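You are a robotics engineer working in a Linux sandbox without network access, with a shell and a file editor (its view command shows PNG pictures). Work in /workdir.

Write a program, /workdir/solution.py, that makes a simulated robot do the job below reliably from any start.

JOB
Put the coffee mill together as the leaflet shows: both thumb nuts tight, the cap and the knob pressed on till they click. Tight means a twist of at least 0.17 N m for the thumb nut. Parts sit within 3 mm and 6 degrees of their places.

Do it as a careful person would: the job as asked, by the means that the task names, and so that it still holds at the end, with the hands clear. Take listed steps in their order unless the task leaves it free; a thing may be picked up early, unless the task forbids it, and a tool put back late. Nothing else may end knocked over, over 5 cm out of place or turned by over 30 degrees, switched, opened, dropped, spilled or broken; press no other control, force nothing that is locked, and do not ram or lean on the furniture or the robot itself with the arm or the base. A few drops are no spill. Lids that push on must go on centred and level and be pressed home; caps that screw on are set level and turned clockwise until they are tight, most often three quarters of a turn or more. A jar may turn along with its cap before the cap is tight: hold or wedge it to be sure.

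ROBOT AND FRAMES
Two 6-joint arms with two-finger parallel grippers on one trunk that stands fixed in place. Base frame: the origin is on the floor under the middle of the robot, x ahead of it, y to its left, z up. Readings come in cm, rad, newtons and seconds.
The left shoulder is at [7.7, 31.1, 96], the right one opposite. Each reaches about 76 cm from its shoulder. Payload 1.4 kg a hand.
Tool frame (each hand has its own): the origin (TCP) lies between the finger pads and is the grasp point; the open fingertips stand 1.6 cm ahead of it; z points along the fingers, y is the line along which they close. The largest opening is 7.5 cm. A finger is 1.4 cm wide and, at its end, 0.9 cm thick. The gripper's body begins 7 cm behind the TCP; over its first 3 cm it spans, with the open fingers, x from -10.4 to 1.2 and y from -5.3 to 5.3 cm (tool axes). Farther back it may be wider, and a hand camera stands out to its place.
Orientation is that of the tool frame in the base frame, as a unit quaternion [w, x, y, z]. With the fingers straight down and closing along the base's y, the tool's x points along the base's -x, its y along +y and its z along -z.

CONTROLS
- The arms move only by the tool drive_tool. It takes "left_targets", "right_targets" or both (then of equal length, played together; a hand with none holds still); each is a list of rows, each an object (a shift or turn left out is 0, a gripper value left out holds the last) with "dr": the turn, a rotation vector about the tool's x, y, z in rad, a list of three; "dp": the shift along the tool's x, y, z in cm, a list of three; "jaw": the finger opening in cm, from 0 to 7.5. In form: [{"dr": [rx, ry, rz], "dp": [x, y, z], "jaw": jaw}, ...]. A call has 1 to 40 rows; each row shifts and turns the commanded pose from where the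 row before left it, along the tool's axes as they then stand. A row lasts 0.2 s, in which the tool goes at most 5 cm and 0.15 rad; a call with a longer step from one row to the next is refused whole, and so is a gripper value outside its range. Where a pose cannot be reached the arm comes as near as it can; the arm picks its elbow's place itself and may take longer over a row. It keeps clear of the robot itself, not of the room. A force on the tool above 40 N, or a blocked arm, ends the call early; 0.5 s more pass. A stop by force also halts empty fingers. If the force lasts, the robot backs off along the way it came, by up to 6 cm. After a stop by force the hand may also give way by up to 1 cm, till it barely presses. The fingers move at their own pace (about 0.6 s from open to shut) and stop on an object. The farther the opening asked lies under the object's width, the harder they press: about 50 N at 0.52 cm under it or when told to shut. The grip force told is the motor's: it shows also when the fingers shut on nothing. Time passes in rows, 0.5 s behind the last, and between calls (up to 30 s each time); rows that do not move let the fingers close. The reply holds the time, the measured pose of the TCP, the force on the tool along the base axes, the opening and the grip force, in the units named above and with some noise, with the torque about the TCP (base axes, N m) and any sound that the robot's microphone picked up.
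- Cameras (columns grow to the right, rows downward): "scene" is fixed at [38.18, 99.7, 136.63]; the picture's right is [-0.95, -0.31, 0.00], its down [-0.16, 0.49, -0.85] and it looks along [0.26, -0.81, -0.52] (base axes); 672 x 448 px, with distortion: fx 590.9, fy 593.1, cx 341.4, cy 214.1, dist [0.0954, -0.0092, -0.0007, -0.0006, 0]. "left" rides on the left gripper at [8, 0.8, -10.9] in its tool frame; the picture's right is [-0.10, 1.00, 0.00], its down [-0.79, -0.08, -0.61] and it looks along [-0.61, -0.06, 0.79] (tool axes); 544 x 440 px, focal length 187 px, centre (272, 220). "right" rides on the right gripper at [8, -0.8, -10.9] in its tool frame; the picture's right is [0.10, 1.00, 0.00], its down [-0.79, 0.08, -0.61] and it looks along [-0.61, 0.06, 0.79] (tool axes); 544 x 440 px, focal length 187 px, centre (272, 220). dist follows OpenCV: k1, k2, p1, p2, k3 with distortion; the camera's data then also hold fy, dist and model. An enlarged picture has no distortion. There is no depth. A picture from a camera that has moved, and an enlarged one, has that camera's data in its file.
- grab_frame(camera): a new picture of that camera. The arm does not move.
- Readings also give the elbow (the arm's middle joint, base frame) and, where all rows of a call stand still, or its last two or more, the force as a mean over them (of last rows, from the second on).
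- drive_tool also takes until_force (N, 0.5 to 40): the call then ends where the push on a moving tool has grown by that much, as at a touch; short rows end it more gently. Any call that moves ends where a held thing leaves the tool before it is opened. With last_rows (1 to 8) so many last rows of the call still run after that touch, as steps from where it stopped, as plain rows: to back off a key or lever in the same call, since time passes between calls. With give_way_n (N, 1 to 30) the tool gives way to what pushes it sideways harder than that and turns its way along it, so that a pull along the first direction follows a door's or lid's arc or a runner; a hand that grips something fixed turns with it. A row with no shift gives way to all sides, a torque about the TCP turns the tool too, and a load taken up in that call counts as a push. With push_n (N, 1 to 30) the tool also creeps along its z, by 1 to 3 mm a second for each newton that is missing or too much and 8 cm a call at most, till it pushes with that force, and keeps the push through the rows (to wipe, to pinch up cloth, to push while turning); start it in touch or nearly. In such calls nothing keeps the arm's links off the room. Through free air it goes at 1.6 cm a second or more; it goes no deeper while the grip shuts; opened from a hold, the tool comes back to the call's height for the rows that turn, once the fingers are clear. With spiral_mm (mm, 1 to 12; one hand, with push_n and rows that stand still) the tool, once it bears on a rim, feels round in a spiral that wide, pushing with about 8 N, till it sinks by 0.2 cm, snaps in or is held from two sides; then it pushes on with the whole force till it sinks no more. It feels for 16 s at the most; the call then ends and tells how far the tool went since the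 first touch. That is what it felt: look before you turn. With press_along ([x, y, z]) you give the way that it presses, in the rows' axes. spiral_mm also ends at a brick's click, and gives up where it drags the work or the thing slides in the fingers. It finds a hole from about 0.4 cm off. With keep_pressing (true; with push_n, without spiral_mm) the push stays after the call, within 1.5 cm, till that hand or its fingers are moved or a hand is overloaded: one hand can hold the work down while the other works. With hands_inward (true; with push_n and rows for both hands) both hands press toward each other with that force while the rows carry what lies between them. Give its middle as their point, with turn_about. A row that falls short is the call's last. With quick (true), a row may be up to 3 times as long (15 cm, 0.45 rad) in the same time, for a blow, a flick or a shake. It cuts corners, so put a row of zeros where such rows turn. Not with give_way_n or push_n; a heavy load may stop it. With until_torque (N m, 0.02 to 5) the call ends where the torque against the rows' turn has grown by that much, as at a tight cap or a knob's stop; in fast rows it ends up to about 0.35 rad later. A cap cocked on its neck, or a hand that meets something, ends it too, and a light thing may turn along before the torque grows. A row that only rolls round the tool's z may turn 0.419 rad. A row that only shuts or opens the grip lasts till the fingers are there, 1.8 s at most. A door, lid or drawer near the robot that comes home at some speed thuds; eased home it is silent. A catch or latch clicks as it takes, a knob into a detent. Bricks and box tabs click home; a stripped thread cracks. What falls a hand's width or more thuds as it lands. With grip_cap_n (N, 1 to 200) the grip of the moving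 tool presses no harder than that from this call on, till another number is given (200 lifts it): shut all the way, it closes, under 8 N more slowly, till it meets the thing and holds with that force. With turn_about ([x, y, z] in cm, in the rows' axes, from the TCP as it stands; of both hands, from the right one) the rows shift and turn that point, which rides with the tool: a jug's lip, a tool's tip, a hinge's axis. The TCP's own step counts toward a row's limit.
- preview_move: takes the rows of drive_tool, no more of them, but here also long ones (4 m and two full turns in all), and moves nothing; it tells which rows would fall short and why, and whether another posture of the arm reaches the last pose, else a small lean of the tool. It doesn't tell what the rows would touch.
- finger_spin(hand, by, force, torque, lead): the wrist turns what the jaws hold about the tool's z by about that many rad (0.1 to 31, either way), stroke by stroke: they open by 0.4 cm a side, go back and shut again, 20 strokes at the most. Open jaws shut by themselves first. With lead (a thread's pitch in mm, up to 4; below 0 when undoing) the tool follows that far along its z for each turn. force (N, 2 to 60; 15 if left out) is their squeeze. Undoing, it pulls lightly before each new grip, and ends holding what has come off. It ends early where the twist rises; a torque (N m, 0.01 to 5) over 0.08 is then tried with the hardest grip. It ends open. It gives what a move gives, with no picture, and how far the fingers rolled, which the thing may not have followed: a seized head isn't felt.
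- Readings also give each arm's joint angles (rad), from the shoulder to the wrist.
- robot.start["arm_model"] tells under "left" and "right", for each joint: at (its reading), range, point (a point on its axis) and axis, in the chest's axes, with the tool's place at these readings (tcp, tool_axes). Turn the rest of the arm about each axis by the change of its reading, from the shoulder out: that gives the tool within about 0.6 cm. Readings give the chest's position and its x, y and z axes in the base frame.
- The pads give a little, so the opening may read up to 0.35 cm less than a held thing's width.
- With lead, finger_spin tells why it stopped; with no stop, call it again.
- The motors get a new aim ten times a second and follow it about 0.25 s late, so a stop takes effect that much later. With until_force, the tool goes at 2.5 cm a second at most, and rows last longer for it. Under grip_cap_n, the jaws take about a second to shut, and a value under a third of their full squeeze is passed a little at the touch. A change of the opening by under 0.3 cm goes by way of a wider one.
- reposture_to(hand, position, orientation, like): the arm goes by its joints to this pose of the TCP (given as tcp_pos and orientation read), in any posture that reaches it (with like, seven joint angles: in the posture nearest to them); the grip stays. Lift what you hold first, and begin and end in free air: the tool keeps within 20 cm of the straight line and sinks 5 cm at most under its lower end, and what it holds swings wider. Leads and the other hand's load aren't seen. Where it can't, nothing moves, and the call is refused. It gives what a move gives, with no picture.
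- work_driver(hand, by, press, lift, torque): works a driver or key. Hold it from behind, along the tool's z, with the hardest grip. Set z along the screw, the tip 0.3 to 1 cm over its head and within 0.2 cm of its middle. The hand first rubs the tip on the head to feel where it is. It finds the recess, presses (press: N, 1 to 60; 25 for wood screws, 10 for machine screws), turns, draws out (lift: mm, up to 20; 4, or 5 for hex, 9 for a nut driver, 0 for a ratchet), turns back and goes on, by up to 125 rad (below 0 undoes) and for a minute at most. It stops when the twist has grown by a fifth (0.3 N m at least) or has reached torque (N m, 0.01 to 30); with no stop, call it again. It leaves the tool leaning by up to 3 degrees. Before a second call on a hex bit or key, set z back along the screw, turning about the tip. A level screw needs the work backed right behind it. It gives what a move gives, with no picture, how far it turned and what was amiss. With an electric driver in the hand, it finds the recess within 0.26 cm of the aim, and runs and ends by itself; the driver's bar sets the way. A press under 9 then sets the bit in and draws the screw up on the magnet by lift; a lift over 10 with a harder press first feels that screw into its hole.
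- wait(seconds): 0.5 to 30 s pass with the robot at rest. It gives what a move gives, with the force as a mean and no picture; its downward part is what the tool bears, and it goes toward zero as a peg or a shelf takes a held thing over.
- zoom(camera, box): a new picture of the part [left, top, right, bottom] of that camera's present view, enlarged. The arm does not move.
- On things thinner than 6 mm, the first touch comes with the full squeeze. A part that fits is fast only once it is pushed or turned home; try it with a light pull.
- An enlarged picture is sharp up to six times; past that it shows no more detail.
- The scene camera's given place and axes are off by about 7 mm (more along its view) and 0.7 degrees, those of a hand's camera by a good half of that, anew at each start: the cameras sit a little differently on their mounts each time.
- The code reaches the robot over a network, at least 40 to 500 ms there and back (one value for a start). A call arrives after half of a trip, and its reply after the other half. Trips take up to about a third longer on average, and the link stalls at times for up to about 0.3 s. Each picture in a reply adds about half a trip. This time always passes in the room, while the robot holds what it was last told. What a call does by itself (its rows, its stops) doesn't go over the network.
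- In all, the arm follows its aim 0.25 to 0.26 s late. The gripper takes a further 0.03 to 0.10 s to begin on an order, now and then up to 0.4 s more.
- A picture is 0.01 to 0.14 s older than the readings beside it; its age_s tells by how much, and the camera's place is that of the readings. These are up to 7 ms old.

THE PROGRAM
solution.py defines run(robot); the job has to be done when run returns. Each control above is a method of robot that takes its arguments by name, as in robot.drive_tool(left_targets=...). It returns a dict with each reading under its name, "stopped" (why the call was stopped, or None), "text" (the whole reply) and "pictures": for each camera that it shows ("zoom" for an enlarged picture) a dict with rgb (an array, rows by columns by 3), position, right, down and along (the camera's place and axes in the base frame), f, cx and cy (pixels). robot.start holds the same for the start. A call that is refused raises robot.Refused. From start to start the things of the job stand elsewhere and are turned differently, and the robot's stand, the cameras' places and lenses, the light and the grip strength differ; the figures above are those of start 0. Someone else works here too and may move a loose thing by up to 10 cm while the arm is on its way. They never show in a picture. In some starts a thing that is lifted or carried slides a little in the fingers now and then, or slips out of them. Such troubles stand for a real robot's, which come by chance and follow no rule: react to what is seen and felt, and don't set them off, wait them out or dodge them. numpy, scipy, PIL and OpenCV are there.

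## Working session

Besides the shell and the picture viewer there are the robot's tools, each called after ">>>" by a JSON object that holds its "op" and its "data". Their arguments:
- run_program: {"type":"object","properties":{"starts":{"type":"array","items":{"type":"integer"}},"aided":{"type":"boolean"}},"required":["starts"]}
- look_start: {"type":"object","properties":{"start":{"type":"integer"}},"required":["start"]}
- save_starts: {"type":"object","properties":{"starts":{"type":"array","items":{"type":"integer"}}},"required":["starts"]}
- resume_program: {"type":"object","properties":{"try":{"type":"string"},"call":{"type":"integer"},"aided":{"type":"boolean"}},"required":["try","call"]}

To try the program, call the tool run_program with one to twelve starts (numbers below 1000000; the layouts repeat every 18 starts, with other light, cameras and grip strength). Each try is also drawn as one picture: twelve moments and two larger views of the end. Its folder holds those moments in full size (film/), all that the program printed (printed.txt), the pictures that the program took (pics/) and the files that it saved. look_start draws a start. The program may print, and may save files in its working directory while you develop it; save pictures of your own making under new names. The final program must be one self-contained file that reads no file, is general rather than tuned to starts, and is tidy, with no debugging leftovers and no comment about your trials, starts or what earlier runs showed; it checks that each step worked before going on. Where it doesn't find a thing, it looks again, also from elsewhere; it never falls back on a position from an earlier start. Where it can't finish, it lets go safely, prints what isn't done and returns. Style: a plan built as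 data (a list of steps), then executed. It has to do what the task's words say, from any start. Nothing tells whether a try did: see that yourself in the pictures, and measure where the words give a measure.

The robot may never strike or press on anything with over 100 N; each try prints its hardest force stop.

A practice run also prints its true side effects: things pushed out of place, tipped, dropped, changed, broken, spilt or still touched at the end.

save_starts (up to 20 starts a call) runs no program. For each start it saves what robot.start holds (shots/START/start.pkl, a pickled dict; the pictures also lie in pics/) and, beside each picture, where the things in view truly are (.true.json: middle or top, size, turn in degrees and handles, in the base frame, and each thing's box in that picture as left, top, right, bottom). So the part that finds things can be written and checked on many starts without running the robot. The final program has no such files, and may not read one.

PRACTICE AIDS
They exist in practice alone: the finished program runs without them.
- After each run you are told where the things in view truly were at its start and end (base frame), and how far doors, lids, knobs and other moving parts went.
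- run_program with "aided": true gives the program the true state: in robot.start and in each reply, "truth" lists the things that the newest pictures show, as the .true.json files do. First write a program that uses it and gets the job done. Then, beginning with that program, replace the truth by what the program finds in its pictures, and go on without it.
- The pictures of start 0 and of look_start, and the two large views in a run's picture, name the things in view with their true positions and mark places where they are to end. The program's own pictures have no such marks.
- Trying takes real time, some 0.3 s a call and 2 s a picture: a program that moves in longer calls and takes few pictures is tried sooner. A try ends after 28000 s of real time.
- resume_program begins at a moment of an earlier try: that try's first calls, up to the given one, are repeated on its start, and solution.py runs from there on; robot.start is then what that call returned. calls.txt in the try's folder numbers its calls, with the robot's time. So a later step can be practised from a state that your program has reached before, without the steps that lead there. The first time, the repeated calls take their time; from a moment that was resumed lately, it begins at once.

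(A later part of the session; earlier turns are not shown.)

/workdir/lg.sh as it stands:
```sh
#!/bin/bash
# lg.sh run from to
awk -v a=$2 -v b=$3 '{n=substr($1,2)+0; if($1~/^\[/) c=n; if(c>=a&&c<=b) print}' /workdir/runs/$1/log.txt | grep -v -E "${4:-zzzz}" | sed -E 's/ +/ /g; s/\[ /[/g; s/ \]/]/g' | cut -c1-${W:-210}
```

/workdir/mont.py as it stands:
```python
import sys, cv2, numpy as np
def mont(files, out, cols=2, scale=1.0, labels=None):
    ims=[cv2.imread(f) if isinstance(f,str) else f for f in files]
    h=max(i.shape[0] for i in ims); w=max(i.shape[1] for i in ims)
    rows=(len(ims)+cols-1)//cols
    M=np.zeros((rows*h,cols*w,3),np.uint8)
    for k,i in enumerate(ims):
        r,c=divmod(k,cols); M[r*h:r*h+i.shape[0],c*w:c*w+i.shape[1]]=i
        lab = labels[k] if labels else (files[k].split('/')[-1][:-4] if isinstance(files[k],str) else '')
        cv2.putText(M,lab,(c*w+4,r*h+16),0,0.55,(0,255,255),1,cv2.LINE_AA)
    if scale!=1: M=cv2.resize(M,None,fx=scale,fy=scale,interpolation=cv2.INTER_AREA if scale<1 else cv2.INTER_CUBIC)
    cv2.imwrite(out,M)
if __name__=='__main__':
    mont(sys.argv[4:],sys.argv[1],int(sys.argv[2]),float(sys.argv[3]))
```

View /workdir/v/a.png

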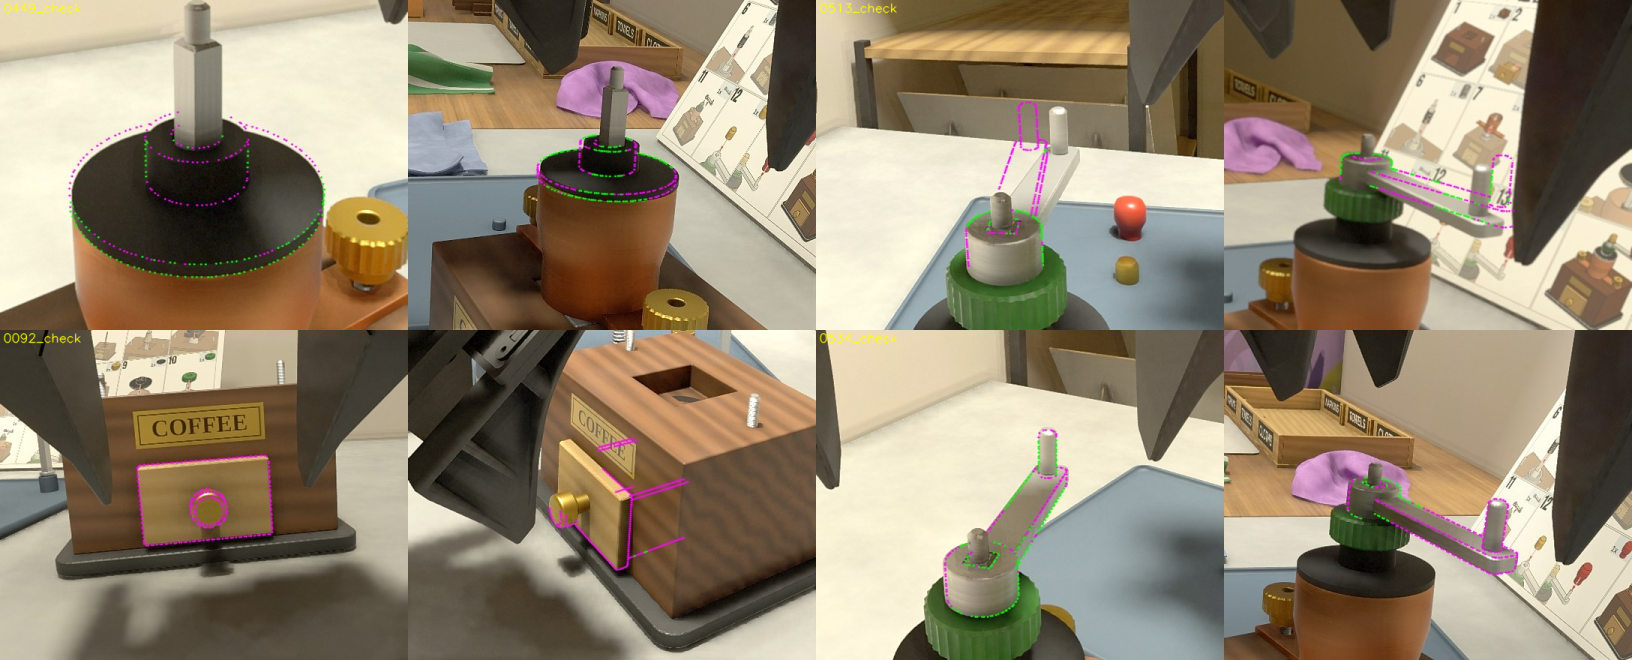

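```bash
cd /workdir && W=230 ./lg.sh 021_start12 552 580 "learn|route|STATE" | sed -E 's/sag \[[^]]*\]//; s/sight \{[^}]*\}/sight/' | head -48; W=230 ./lg.sh 021_start15 455 513 "learn|route|STATE|play|settle" | sed -E 's/sag \[[^]]*\]//; s/sight \{[^}]*\}/sight/'
```

```text
[552 768s] sight inhand [0.06 -0.01 -0.07 0.44 0.97 1.0
[552 768s] settle True 0 [0.14 0.11 -0.13 0.31 -0.41 -0.88]
[553 774s] play left 3 at [50.97 16.22 96.1] lag [-0.3 0.71 0.36 -0.47 -0.61 -0.71]  F [-1.2 0.1 0.7] jaw 1.67
[556 774s] sight inhand [0. -0. -0.06 0.51 0.51 1.18]
[557 777s] play left 1 at [51.09 16.41 96.1] lag [-0.19 0.69 0.32 -0.46 0.32 -0.28]  F [-1.3 0.4 -0.1] jaw 1.67
[558 778s] play left 1 at [51.06 16.29 96.] lag [-0.19 0.6 0.27 -0.4 -0.23 0.41]  F [-0.6 0.7 -0.1] jaw 1.67
[558 778s] settle True 2 [0.03 0. 0.11 -0.15 -0.45 0.11]
[559 779s] play left 1 at [51.07 16.21 95.11] lag [-0.28 0.71 0.3 -0.54 -0.34 0.23]  F [-0.8 0.3 -0.1] jaw 1.67
[559 779s] settle False 1 [0.05 0.06 0.02 -0.45 -1.47 0.01]
[560 780s] play left 2 at [50.86 16.27 94.97] lag [-0.19 -0.06 1.35 0.97 -0.33 0.17]  F [1.3 -1.5 3.5] jaw 1.67
[560 780s] feed -0.15 [1.3 -1.5 3.5]
[561 781s] play left 2 at [50.8 16.14 94.9] lag [0.07 1.65 1.65 4.24 -0.31 0.16]  F [0.3 0.4 6.1] jaw 1.67
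[561 781s] press 5 0.02553932133171527 [-0.07 -0.13 -0.07 -0.11 -0.03 -0.21] [0.3 0.4 6.1]
[562 782s] play left 2 at [50.8 16.28 94.82] lag [-0.16 3.19 1.88 5.54 0.18 0.14]  F [-1.2 -0.3 7.1] jaw 1.67
[562 782s] press 8 -0.05912235775745734 [-0.08 0.02 -0.16 0.17 0.5 -0.] [-1.2 -0.3 7.1]
[563 783s] play left 2 at [50.61 16.15 94.73] lag [0.01 2.78 3.07 7.33 -0.05 -0.]  F [1.3 -0.3 9.7] jaw 1.67
[563 783s] press 11 -0.1468116358835703 [-0.26 -0.11 -0.24 0.07 0.38 -0.13] [1.3 -0.3 9.7]
[564 784s] TEXT ['heard: snap'] None
[564 784s] play left 2 at [50.69 16.32 94.51] lag [-0.14 4.77 3.61 9.27 -0.23 -0.35]  F [-1.8 0. 13.] jaw 1.67
[564 784s] press 14 -0.37824731939422374 [-0.22 0.06 -0.47 0.31 1.22 -0.04] [-1.8 0. 13.]
[565 785s] play left 2 at [50.43 16.18 94.49] lag [-0.02 4.64 4.52 11.23 -0.01 -0.36]  F [0.4 -0.1 14.7] jaw 1.67
[565 785s] press 17 -0.3896935188494181 [-0.47 -0.07 -0.48 0.31 0.9 -0.27] [0.4 -0.1 14.7]
[566 786s] play left 2 at [50.69 16.19 94.34] lag [-0.25 6.49 5.23 12.7 -0.3 -0.26]  F [-0.6 0.7 18.4] jaw 1.67
[566 786s] press 20 -0.5465526544302947 [-0.23 -0.06 -0.64 0.43 1.34 -0.28] [-0.6 0.7 18.4]
[567 788s] play left 2 at [50.13 16.38 94.01] lag [-0.23 6.54 5.45 15.33 -0.02 0.13]  F [1.4 -1.2 19.9] jaw 1.67
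[567 788s] press 23 -0.8802992738955467 [-0.82 0.14 -0.95 0.41 1.73 -0.06] [1.4 -1.2 19.9]
[568 789s] TEXT ['stops so far: 1', 'stopped in row 2 (left hand): the arm was blocked (hand on something outside); the commanded pose is now the measured one'] stopped in row 2 (left hand): the arm was blocked (hand on something 
[568 789s] PRINT press_on spindle cap: the left arm stopped: stopped in row 2 (left hand): the arm was blocked (hand on something outside); the commanded pose is now the measured one
[568 789s] === STEP press_on spindle cap
[571 789s] sight inhand [0.03 0. 0.14 -0.15 0.57 0.96] part [-0.13 -0.07 19.0
[572 792s] TEXT ['stops so far: 1'] None
[572 792s] play left 2 at [50.72 16.38 94.69] lag [-0.27 0.15 0.85 1.8 -0.65 0.66]  F [1.2 -0.8 3.2] jaw 1.67
[572 792s] feed -0.20 [1.2 -0.8 3.2]
[573 794s] TEXT ['stops so far: 1'] None
[573 794s] play left 2 at [50.69 16.51 94.58] lag [0.28 1.98 1.32 4.57 -0.31 0.41]  F [-0.1 -0.3 7.1] jaw 1.67
[573 794s] press 5 -0.05849575129487012 [-0.03 0.13 -0.11 -0.05 -0.14 0.01] [-0.1 -0.3 7.1]
[574 795s] TEXT ['stops so far: 1'] None
[574 795s] play left 2 at [50.66 16.38 94.5] lag [0.12 3.28 1.59 5.96 0.13 0.39]  F [-2.1 0.8 9.2] jaw 1.67
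[574 795s] press 8 -0.14303036218646661 [-0.08 0.01 -0.19 0.25 0.32 -0.08] [-2.1 0.8 9.2]
[575 796s] TEXT ['stops so far: 1'] None
[575 796s] play left 2 at [50.49 16.46 94.4] lag [-0.13 2.82 2.88 7.54 -0.38 0.37]  F [1.6 -0.3 10.1] jaw 1.67
[575 796s] press 11 -0.23948253316512044 [-0.25 0.08 -0.29 0.1 0.39 -0.12] [1.6 -0.3 10.1]
[576 797s] TEXT ['stops so far: 1'] None
[576 797s] play left 2 at [50.41 16.29 94.31] lag [0. 5.16 3.13 9.72 0.16 0.35]  F [-1.3 0.6 15.7] jaw 1.67
[576 797s] press 14 -0.34485659925551587 [-0.35 -0.08 -0.39 0.37 0.94 -0.31] [-1.3 0.6 15.7]
[577 798s] TEXT ['stops so far: 1'] None
[577 798s] play left 2 at [50.38 16.47 94.27] lag [-0.16 4.84 4.18 11.89 0.05 0.33]  F [0.5 -0.8 16.9] jaw 1.67
[577 798s] press 17 -0.36597112281947847 [-0.37 0.09 -0.42 0.15 0.55 -0.15] [0.5 -0.8 16.9]
[455 763s] inspect 0.7137322095310643 inhand [0.78 -0.01 -0.01 0.01 -1.38 -22.13]
[458 763s] sight inhand [0.76 -0.02 0.01 -1.4 -0.79 -19.99] part [-0. -0.01 21.61 
[463 772s] sight inhand [0.86 0.01 -0.04 0.04 -0.7 -18.52] part [0.21 0.21 20.77 0.
[469 784s] feed 0.87 [1.2 -1.2 2.1]
[473 785s] sight inhand [0.59 -0. 0.04 1.72 0.75 -18.18] part [-0.17 -0.03 19.49 1.
[476 794s] feed 0.95 [1.4 -1.3 1.2]
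[480 795s] sight inhand [0.53 0. 0.06 -0.32 -0.09 -18.01] part [-0.2 0.01 19.27 -
[482 803s] feed 0.94 [1.8 0. 2.3]
[486 804s] sight inhand [0.55 0. 0.07 -0.66 -0.01 -18.09] part [-0.16 0.3 19.79 -0.
[489 813s] feed 1.00 [1.6 -1.7 2.2]
[493 814s] sight inhand [0.67 0.02 0.04 -1.19 -1.6 -19.04] part [-0.12 0.18 19.56 
[498 825s] feed -0.03 [0.2 -0.8 1.7]
[501 825s] sight inhand [0.77 -0. -0.01 0.78 0.82 -19.54] part [-0.16 0
[501 825s] square 5.400830272664215
[505 830s] sight inhand [0.78 -0.01 -0.01 0.76 1.61 -19.43] part [-0.1
[505 830s] square 0.22611103300515273
[513 840s] CHECK crank None 0.27 [-0.22 0.06 17.65 -1.31 0.4 3.57]
[513 840s] PRINT fit crank: the crank is not to be seen in its place
[513 840s] === STEP fit crank
```

```bash
cd /workdir && grep -E "examine crank |pick crank |inspect" runs/021_start15/log.txt | sed -E 's/ +/ /g' | tail -6; grep -E "examine crank |pick crank |square" runs/021_start12/log.txt | sed -E 's/ +/ /g'; python mont.py v/a.png 1 1.0 runs/021_start15/ov/0501_sight.jpg runs/021_start15/ov/0505_sight.jpg;  python mont.py v/b.png 3 1.0 $(ls runs/021_start15/ov/*examine_crank.jpg | tail -2) runs/021_start15/ov/0455_inspect.jpg; python mont.py v/c.png 1 0.9 v/a.png v/b.png
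```

```text
[633 1283s] examine crank 0.31 [78.9 12.78 75.01] -81.3 hue [ 0.07 -0.2 ]
[634 1283s] examine crank 0.3 [80.18 6.57 75.01] 103.6 hue [ 0.07 -0.2 ]
[668 1409s] examine crank 0.41 [56.45 13.08 74. ] -41.6 hue [ 0.3 -0.33]
[672 1422s] examine crank 0.31 [78.89 12.76 75.01] -81.3 hue [ 0.07 -0.2 ]
[673 1422s] examine crank 0.31 [78.94 12.75 75. ] -81.4 hue [ 0.07 -0.19]
[674 1422s] examine crank 0.32 [80.25 6.58 75. ] 104.8 hue [ 0.07 -0.2 ]
[25 48s] examine crank 0.72 [42.7 -8.14 75.57] -95.2 hue [ 0.02 -0.11]
[28 48s] examine crank knob 0.81 [ 51.77 -20.45 74.47] 0.0 hue [ 0.85 -0.09]
[491 674s] pick crank left score 1.37 tilt 30 heads [-67.17 -43.09]
[495 689s] examine crank 0.76 [42.63 -7.91 75.6 ] -95.0 hue [ 0.04 -0.16]
[526 725s] square -0.23262419119223068
```

View /workdir/v/a.png

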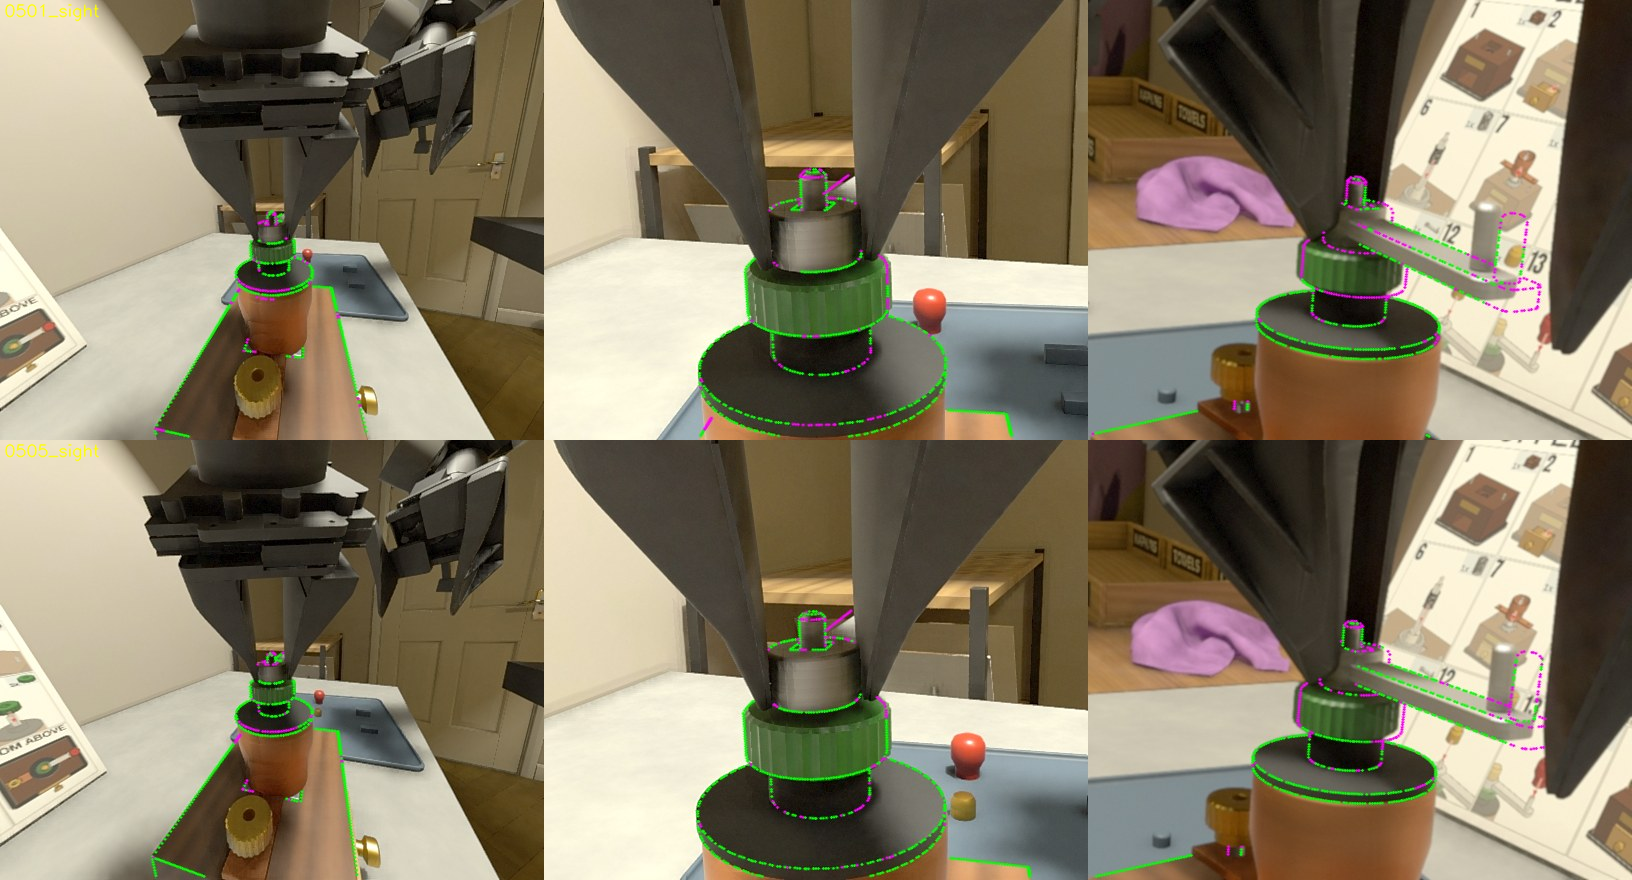

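View /workdir/v/b.png

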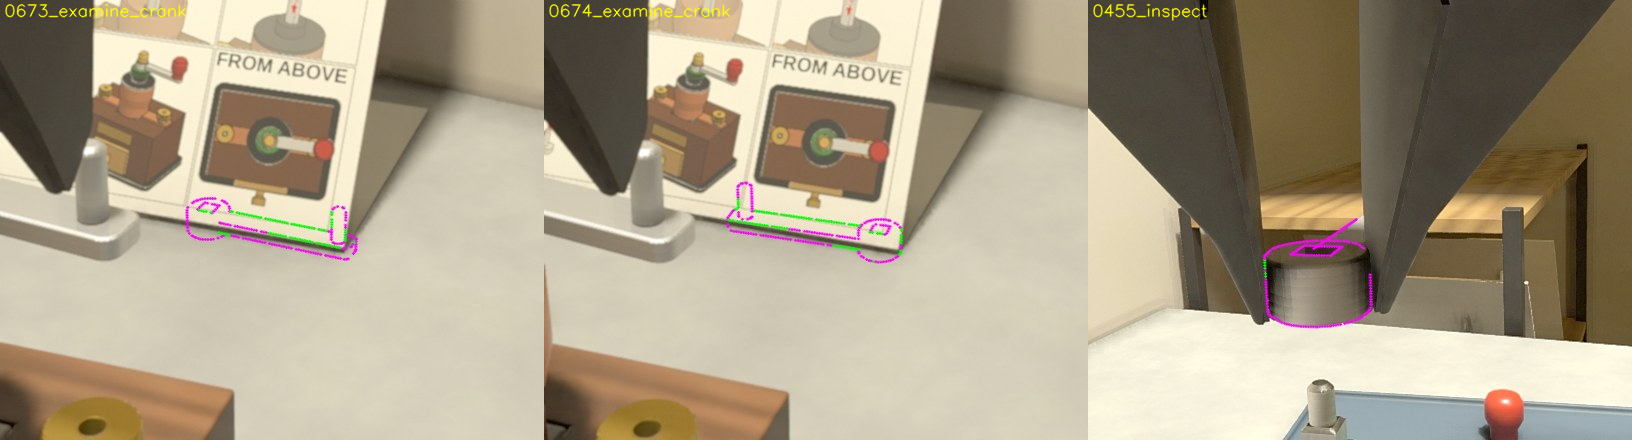

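```bash
cd /workdir; ls; wc -l src/*
```

```text
G1.pkl
P1.pkl
Q1.pkl
__pycache__
build.py
cal0.pkl
cal1.pkl
cal12.pkl
cal15.pkl
cal2.pkl
cal4.pkl
cal6.pkl
cal9.pkl
dev0.py
devhook.py
devlib.py
devmore.py
dry.py
ed.py
exp
fr_012_start3.pkl
fr_013_start3.pkl
fr_014_start14.pkl
fr_014_start3.pkl
ideal.py
kin.py
lg.sh
m1.py
m10.py
m11.py
m12.py
m13.py
m2.py
m3.py
m4.py
m5.py
m6.py
m7.py
m8.py
m9.py
mont.py
pics
plot.py
rep.py
rp.py
runs
shapes0.py
shapes1.py
shapes2.py
shots
solution.py
src
src_ctx3
start0
survey.pkl
t1.py
t10.py
t2.py
t3.py
t4.py
t5.py
t6.py
t7.py
t8.py
t9.py
truth0.pkl
v
  209 src/a_geom.py
  234 src/b_fit.py
  142 src/c_parts.py
  328 src/d_arm.py
   57 src/e_search.py
  162 src/f_bench.py
  194 src/g_room.py
   58 src/h_scout.py
  132 src/i_hands.py
  175 src/j_fit.py
  166 src/k_steps.py
   53 src/z_run.py
 1910 total
```

```bash
cd /workdir; cat src/a_geom.py src/b_fit.py
```

```text
import contextlib
import functools
import heapq
import itertools
import math
from dataclasses import dataclass

import cv2
import numpy as np
from scipy.spatial.transform import Rotation

cv2.setNumThreads(1)


# ---------------------------------------------------------------- poses (cm, rad, 4 x 4 matrices)

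UP = np.array([0.0, 0.0, 1.0])
DEG = math.pi / 180


def norm(v):
    return float(np.linalg.norm(v))


def unit(v):
    return np.asarray(v, float) / norm(v)


def wrap(angle, period=2 * math.pi):
    return (angle + period / 2) % period - period / 2


def rot(vector):
    return cv2.Rodrigues(np.asarray(vector, float))[0]


def rotvec(matrix):
    return Rotation.from_matrix(matrix).as_rotvec()


def pose(position=(0, 0, 0), turn=None):
    """A pose from a position and either a rotation matrix or an angle about the vertical."""
    T = np.eye(4)
    T[:3, 3] = position
    if turn is not None:
        T[:3, :3] = turn if np.ndim(turn) else rot(UP * turn)
    return T


def inv(T):
    return pose(-T[:3, :3].T @ T[:3, 3], T[:3, :3].T)


def apply(T, points):
    return np.asarray(points, float) @ T[:3, :3].T + T[:3, 3]


def from_twist(x):
    return pose(x[:3], rot(x[3:]))


def to_twist(T):
    return np.r_[T[:3, 3], rotvec(T[:3, :3])]


def shifted(T, shift):
    return pose(T[:3, 3] + shift, T[:3, :3])


def turned(T, vector, about):
    """T turned by a rotation vector (base axes) about a point."""
    R = rot(vector)
    return pose(R @ (T[:3, 3] - about) + about, R @ T[:3, :3])


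def yaw_of(T):
    return math.atan2(T[1, 0] - T[0, 1], T[0, 0] + T[1, 1])


def lean_of(T):
    return math.acos(np.clip(T[2, 2], -1, 1))


def tool_pose(position, heading, tilt):
    """Fingers leaning forward by tilt toward the heading, closing along a level line."""
    return pose(position, rot(UP * heading) @ rot([0, -tilt, 0]) @ np.diag([-1.0, 1.0, -1.0]))


def finger_pose(point, position, heading, tilt):
    """The tool pose that has a point of the tool at a position."""
    T = tool_pose((0, 0, 0), heading, tilt)
    return shifted(T, position - apply(T, point))


def heading_of(tool):
    return math.atan2(-tool[0, 1], tool[1, 1])


# ---------------------------------------------------------------- shapes

def loft(rings):
    """A closed solid through rings of points, from the bottom ring out, up and in to the top ring."""
    rings = np.asarray(rings, float)
    m, n = rings.shape[:2]
    points = np.vstack([rings.reshape(-1, 3), rings[0].mean(0), rings[-1].mean(0)])
    i = np.arange(n)
    j = (i + 1) % n
    faces = [np.c_[j, i, np.full(n, m * n)], np.c_[i + (m - 1) * n, j + (m - 1) * n, np.full(n, m * n + 1)]]
    for k in range(0, (m - 1) * n, n):
        faces += [np.c_[i + k, j + k, j + k + n], np.c_[i + k, j + k + n, i + k + n]]
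    return points, np.vstack(faces)


def circle(radius, z, n=40):
    a = np.arange(n) * 2 * math.pi / n
    return np.c_[radius * np.cos(a), radius * np.sin(a), np.full(n, z)]


def rectangle(half_x, half_y, z, corner=0.0):
    if not corner:
        return np.array([[half_x, half_y, z], [-half_x, half_y, z], [-half_x, -half_y, z], [half_x, -half_y, z]])
    a = (np.arange(4)[:, None] + np.linspace(0, 1, 5)).ravel() * math.pi / 2
    return np.repeat(rectangle(half_x - corner, half_y - corner, z), 5, 0) + corner * np.c_[np.cos(a), np.sin(a), 0 * a]


def lathe(*profile, n=40):
    return loft([circle(r, z, n) for r, z in profile])


def block(half_x, half_y, low, high, corner=0.0, fillet=0.0):
    if not fillet:
        return loft([rectangle(half_x, half_y, z, corner) for z in (low, high)])
    arc = [(fillet * (1 - math.sin(a)), fillet * (1 - math.cos(a))) for a in np.linspace(0, math.pi / 2, 4)]
    levels = [(inset, low + rise) for inset, rise in arc] + [(inset, high - rise) for inset, rise in arc[::-1]]
    return loft([rectangle(half_x - d, half_y - d, z, max(corner - d, 0.01)) for d, z in levels])


def placed(solid, position, turn=None):
    return apply(pose(position, turn), solid[0]), solid[1]


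def bounds(points):
    middle, half = (points.max(0) + points.min(0)) / 2, np.ptp(points, axis=0) / 2
    return middle, half, np.hypot(*(points - middle)[:, :2].T).max() < 1.02 * half[:2].min()


class Shape:
    """Solids, plus closed lines drawn on them, that can tell which edges a camera sees."""

    def __init__(self, solids, lines=(), crease=40 * DEG):
        starts = np.cumsum([0] + [len(points) for points, _ in solids] + [len(line) for line in lines])
        self.points = np.vstack([points for points, _ in solids] + list(lines))
        self.faces = np.vstack([faces + start for (_, faces), start in zip(solids, starts)])
        a, b, c = self.points[self.faces].transpose(1, 0, 2)
        normals = np.cross(b - a, c - a)
        self.areas = np.linalg.norm(normals, axis=1) + 1e-12
        self.normals = normals / self.areas[:, None]
        self.levels = (self.normals * a).sum(1)
        edges = np.sort(self.faces[:, [0, 1, 1, 2, 2, 0]].reshape(-1, 2), axis=1)
        order = np.lexsort(edges.T)
        self.edges = edges[order[::2]]
        self.sides = order.reshape(-1, 2) // 3
        self.sharp = (self.normals[self.sides[:, 0]] * self.normals[self.sides[:, 1]]).sum(1) < math.cos(crease)
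        loops = [start + np.arange(len(line)) for line, start in zip(lines, starts[len(solids):])]
        self.lines = np.vstack([np.zeros((0, 2), int)] + [np.c_[loop, np.roll(loop, 1)] for loop in loops])
        self.low, self.high = self.points.min(0), self.points.max(0)
        self.middle = (self.low + self.high) / 2
        self.reach = float(np.linalg.norm(self.points - self.middle, axis=1).max())
        self.bounds = [bounds(points) for points, _ in solids]

    def distance(self, points):
        """How far each point lies outside the boxes and upright cylinders round the solids."""
        nearest = np.full(len(points), np.inf)
        for middle, half, is_round in self.bounds:
            gaps = np.abs(points - middle) - half
            if is_round:
                gaps[:, :2] = np.c_[np.hypot(*(points - middle)[:, :2].T) - half[0], np.full(len(points), -9.0)]
            nearest = np.minimum(nearest, np.linalg.norm(np.maximum(gaps, 0), axis=1) + np.minimum(gaps.max(1), 0))
        return nearest

    def skin(self, spacing):
        """Points on the surface, about a spacing apart."""
        rng = np.random.default_rng(0)
        count = int(2 * self.areas.sum() / spacing ** 2)
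        faces = self.faces[rng.choice(len(self.faces), count, p=self.areas / self.areas.sum())]
        points = np.vstack([self.points, (self.points[faces] * rng.dirichlet(np.ones(3), count)[..., None]).sum(1)])
        return points[np.unique(np.round(points / spacing), axis=0, return_index=True)[1]]

    def edges_from(self, eye):
        front = (self.normals @ eye > self.levels)[self.sides]
        return np.vstack([self.edges[(front[:, 0] != front[:, 1]) | (self.sharp & front[:, 0])], self.lines])

    def hides(self, eye, points, slack=0.08):
        """Which of the points lie behind this shape, seen from the eye."""
        rays = points - eye
        lengths = np.linalg.norm(rays, axis=1)
        rays = rays / lengths[:, None]
        along = rays @ (self.middle - eye)
        near = np.flatnonzero(norm(self.middle - eye) ** 2 - along ** 2 < self.reach ** 2)
        hidden = np.zeros(len(points), bool)
        front = self.normals @ eye > self.levels
        if len(near) and front.any():
            a, b, c = (self.points[self.faces[front]] - eye).transpose(1, 0, 2)
            d = rays[near]
            ray, face = np.nonzero((d @ np.cross(a, b).T <= 0) & (d @ np.cross(b, c).T <= 0) & (d @ np.cross(c, a).T <= 0))
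            normals = self.normals[front][face]
            depth = (normals * a[face]).sum(1) / np.minimum((normals * d[ray]).sum(1), -1e-9)
            hidden[near[ray[(depth > 0) & (depth < lengths[near[ray]] - slack)]]] = True
        return hidden


# ---------------------------------------------------------------- fitting shapes to pictures

def spread(shift, turn):
    """Information matrix for standard deviations of shift (cm) and turn (degrees) along a body's own axes."""
    return np.diag(np.r_[np.broadcast_to(shift, 3), np.broadcast_to(turn, 3) * DEG] ** -2.0)


class Body:
    """A pose in its parent's frame, or in the base frame, with an optional shape."""

    def __init__(self, name, shape=None, T=None, parent=None):
        self.name, self.shape, self.parent = name, shape, parent
        self.T = np.eye(4) if T is None else T

    def chain(self):
        return [self] + (self.parent.chain() if self.parent else [])

    @property
    def world(self):
        return self.parent.world @ self.T if self.parent else self.T

    @property
    def place(self):
        return self.world[:3, 3]

    def attach(self, parent):
        T = self.world
        self.parent, self.T = parent, inv(parent.world) @ T if parent else T


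class Picture:
    """An undistorted picture taken by a camera body, with its colour gradients."""

    def __init__(self, data, camera):
        self.camera, self.rgb, self.f = camera, data["rgb"], float(data["f"])
        self.centre = np.array([data["cx"] - 0.5, data["cy"] - 0.5])
        self.size = np.array(self.rgb.shape[1::-1])
        self.smooth = cv2.GaussianBlur(self.rgb.astype(np.float32), (0, 0), 0.8)
        self.gx = cv2.Sobel(self.smooth, -1, 1, 0, scale=1 / 8)
        self.gy = cv2.Sobel(self.smooth, -1, 0, 1, scale=1 / 8)
        self.grain = float(np.quantile(np.linalg.norm(self.gx[::3, ::3], axis=2), 0.3))
        self.maps = {}

    def pixels(self, local):
        return self.centre + self.f * local[..., :2] / np.maximum(local[..., 2:], 0.5)

    def project(self, points):
        return self.pixels(apply(inv(self.camera.world), points))

    def inside(self, uv, margin=3):
        return ((uv > margin) & (uv < self.size - 1 - margin)).all(-1)

    @staticmethod
    def read(image, uv):
        return cv2.remap(image, uv.astype(np.float32), None, cv2.INTER_LINEAR, borderMode=cv2.BORDER_REPLICATE)

    def strength(self, rise, brightness):
        ratio = np.maximum(rise, 0) / (1.2 * self.grain + 0.25 + 0.008 * brightness)
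        return ratio ** 2 / (ratio ** 2 + 2)

    def crossings(self, uv, normals, width):
        """The sharp edges along short lines through the points: their offsets and strengths."""
        steps = np.arange(-width - 3, width + 4)
        line = uv[:, None] + steps[:, None] * normals[:, None]
        side = 1.5 * normals[:, None, ::-1] * [1, -1]
        gx, gy = (sum(self.read(g, line + k * side) for k in (-1, 0, 1)) / 3 for g in (self.gx, self.gy))
        nx, ny = normals.T[:, :, None, None].astype(np.float32)
        across = np.linalg.norm(gx * nx + gy * ny, axis=2)
        along = np.linalg.norm(gy * nx - gx * ny, axis=2)[:, 3:-3]
        mid, before, after = across[:, 3:-3], across[:, 2:-4], across[:, 4:-2]
        rise = mid - np.minimum(across[:, :-6], across[:, 6:]) - 1.2 * along
        weight = self.strength(rise, self.read(self.smooth, line[:, 3:-3]).mean(2)) * ((mid >= before) & (mid > after))
        weight *= self.inside(line[:, 3:-3], 1) * (0.4 + 0.6 * mid / (mid.max(1, keepdims=True) + 1e-6))
        offset = steps[3:-3] + np.clip(0.5 * (before - after) / np.minimum(before - 2 * mid + after, -1e-6), -0.5, 0.5)
        best = np.argsort(-weight, axis=1)[:, :5]
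        return np.take_along_axis(offset, best, 1), np.take_along_axis(weight, best, 1)

    def edge_maps(self, slack):
        """For eight directions, how strong an edge lies within slack pixels of each pixel."""
        if not self.maps:
            xx, xy, yy = (self.gx ** 2).sum(2), (self.gx * self.gy).sum(2), (self.gy ** 2).sum(2)
            size = np.sqrt(xx + yy)
            rise = size - cv2.morphologyEx(size, cv2.MORPH_OPEN, np.ones((7, 7), np.uint8))
            strong = self.strength(0.7 * rise, self.smooth.mean(2))
            angle = np.arctan2(2 * xy, xx - yy)
            self.maps[0] = [(255 * strong * np.clip(4 * np.cos(angle - k * math.pi / 4) - 2.6, 0, 1)).astype(np.uint8)
                            for k in range(8)]
        if slack not in self.maps:
            disc = cv2.getStructuringElement(cv2.MORPH_ELLIPSE, (2 * slack + 1,) * 2)
            self.maps[slack] = [cv2.blur(cv2.dilate(layer, disc), (slack | 1,) * 2) for layer in self.maps[0]]
        return np.asarray(self.maps[slack])

    def near_edge(self, uv, radius):
        """Which of the pixels have a clear edge within the radius."""
        distance = cv2.distanceTransform((self.edge_maps(1).max(0) < 150).astype(np.uint8), cv2.DIST_L2, 3)
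        return distance[tuple(np.clip(uv, 0, self.size - 1).astype(int).T[::-1])] < radius


class Outline:
    """Points spread evenly over those edges of a body that a picture should show."""

    def __init__(self, picture, body, others=(), count=250):
        self.picture, self.body = picture, body
        shape, eye = body.shape, picture.camera.place
        view = inv(picture.camera.world) @ body.world
        ends = shape.points[shape.edges_from(inv(view)[:3, 3])]
        depths = apply(view, ends)[..., 2:]
        ends = ends + (ends[:, ::-1] - ends) * np.clip((4 - depths) / (np.abs(depths[:, ::-1] - depths) + 1e-9), 0, 1)
        uv = picture.pixels(apply(view, ends))
        lengths = np.linalg.norm(uv[:, 1] - uv[:, 0], axis=1) * (depths > 4).any(1)[:, 0]
        lengths *= ((uv.max(1) > 0) & (uv.min(1) < picture.size)).all(1)
        total = np.cumsum(lengths) + 1e-9
        marks = np.arange(0.5, total[-1], max(2.5, total[-1] / (4 * count)))
        which = np.searchsorted(total, marks)
        a, b = ends[which, 0], ends[which, 1]
        points = a + ((total[which] - marks) / lengths[which])[:, None] * (b - a)
        keep = np.flatnonzero(picture.inside(picture.pixels(apply(view, points))))
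        for other in [body] + [o for o in others if o is not body]:
            if len(keep):
                back = inv(other.world)
                keep = keep[~other.shape.hides(apply(back, eye), apply(back @ body.world, points[keep]))]
        if len(keep) > count:
            keep = keep[np.linspace(0, len(keep) - 1, count).astype(int)]
        self.points = points[keep]
        self.tangents = ((b - a) / np.linalg.norm(b - a, axis=1, keepdims=True))[keep]

    def __len__(self):
        return len(self.points)

    def project(self):
        view = inv(self.picture.camera.world) @ self.body.world
        local = apply(view, self.points)
        uv = self.picture.pixels(local)
        run = self.picture.pixels(local + 0.01 * self.tangents @ view[:3, :3].T) - uv
        return local, uv, run[:, ::-1] * [1, -1] / (np.linalg.norm(run, axis=1, keepdims=True) + 1e-12)

    def search(self, width):
        local, self.uv, self.normals = self.project()
        self.scale = self.picture.f / max(float(np.median(local[:, 2])), 2.0)
        self.width = int(np.clip(width * self.scale, 3, 40))
        self.offsets, self.weights = self.picture.crossings(self.uv, self.normals, self.width)

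    def misfit(self, sigma):
        """Per point, the softly chosen distance to an edge in pixels and the trust in it."""
        self.local, uv, _ = self.project()
        gaps = self.offsets - ((uv - self.uv) * self.normals).sum(1, keepdims=True)
        likely = self.weights * np.exp(-0.5 * (gaps / sigma) ** 2)
        total = likely.sum(1)
        return (likely * gaps).sum(1) / (total + 1e-9), total / (total + 0.15)

    def pull(self):
        """How each point's pixel distance changes with its position in the base frame."""
        depth = np.maximum(self.local[:, 2:], 0.5)
        back = -(self.normals * self.local[:, :2]).sum(1, keepdims=True) / depth
        return self.picture.f / depth * np.c_[self.normals, back] @ self.picture.camera.world[:3, :3].T

    def jacobian(self, free):
        pull, points = self.pull(), apply(self.body.world, self.points)
        J = np.zeros((len(self), 6 * len(free)))
        for k, body in enumerate(free):
            sign = (body in self.body.chain()) - (body in self.picture.camera.chain())
            if sign:
                T = body.world
                J[:, 6 * k:6 * k + 6] = sign * np.c_[pull @ T[:3, :3], np.cross(points - T[:3, 3], pull) @ T[:3, :3]]
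        return J

    def scores(self, shifts, slack):
        """Edge support for the body under each shift (base frame), with slack in cm."""
        local, _, normals = self.project()
        picture = self.picture
        maps = picture.edge_maps(int(np.clip(round(slack * picture.f / np.median(local[:, 2])), 1, 12)))
        layer = np.round(np.arctan2(normals[:, 1], normals[:, 0]) * 8 / math.pi).astype(int) % 8
        moves = (shifts @ picture.camera.world[:3, :3]).astype(np.float32)
        uv = picture.pixels(local.astype(np.float32) + moves[:, None])
        u, v = np.clip(uv + 0.5, 0, picture.size - 1).astype(int).transpose(2, 0, 1)
        return (maps[layer, v, u] * picture.inside(uv, 1)).mean(1) / 255


class Fit:
    """Moves the free bodies until the edges of the seen ones match the pictures.

    views: (picture, body) pairs; priors: body -> (expected pose, information matrix);
    width: how far the edges may be off at first, in cm.
    """

    def __init__(self, views, priors, others=(), width=0.3):
        self.free = list(priors)
        self.covariance = np.linalg.inv(self.prior(priors)[0])
        for band in [w for w in (width, width / 3) if w > 0.1] + [0.06]:
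            self.outlines = [o for o in (Outline(picture, body, others) for picture, body in views) if len(o) > 5]
            for outline in self.outlines:
                outline.search(band)
            for share in (0.5, 0.5, 0.35, 0.25, 0.18, 0.12):
                self.step(priors, share)
        self.support = {}
        for outline in self.outlines:
            trust = outline.misfit(self.noise(outline) + 0.3)[1]
            self.support.setdefault(outline.body, []).append(trust)

    @staticmethod
    def noise(outline):
        return math.hypot(0.5, 0.012 * outline.scale)

    def prior(self, priors):
        H, g = np.zeros((6 * len(self.free),) * 2), np.zeros(6 * len(self.free))
        for k, body in enumerate(self.free):
            expected, information = priors[body]
            part = slice(6 * k, 6 * k + 6)
            H[part, part], g[part] = information, information @ to_twist(inv(body.T) @ expected)
        return H, g

    def step(self, priors, share):
        H, g = self.prior(priors)
        for outline in self.outlines:
            sigma = max(share * outline.width, self.noise(outline))
            gaps, trust = outline.misfit(sigma)
            J = outline.jacobian(self.free)
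            weights = trust / sigma ** 2 * min(0.5, 40 / len(outline))
            H += J.T @ (J * weights[:, None])
            g += J.T @ (gaps * weights)
        self.covariance = np.linalg.inv(H)
        for body, change in zip(self.free, (self.covariance @ g).reshape(-1, 6)):
            body.T = body.T @ from_twist(change)

    def match(self, *bodies):
        """The share of the bodies' visible edges that were found, from 0 to about 0.85."""
        trust = np.concatenate([[]] + [trust for body in bodies for trust in self.support.get(body, [])])
        return float(trust.mean()) if len(trust) > 15 else 0.0

    def information(self, body):
        k = 6 * self.free.index(body)
        return np.linalg.inv(self.covariance[k:k + 6, k:k + 6])
```

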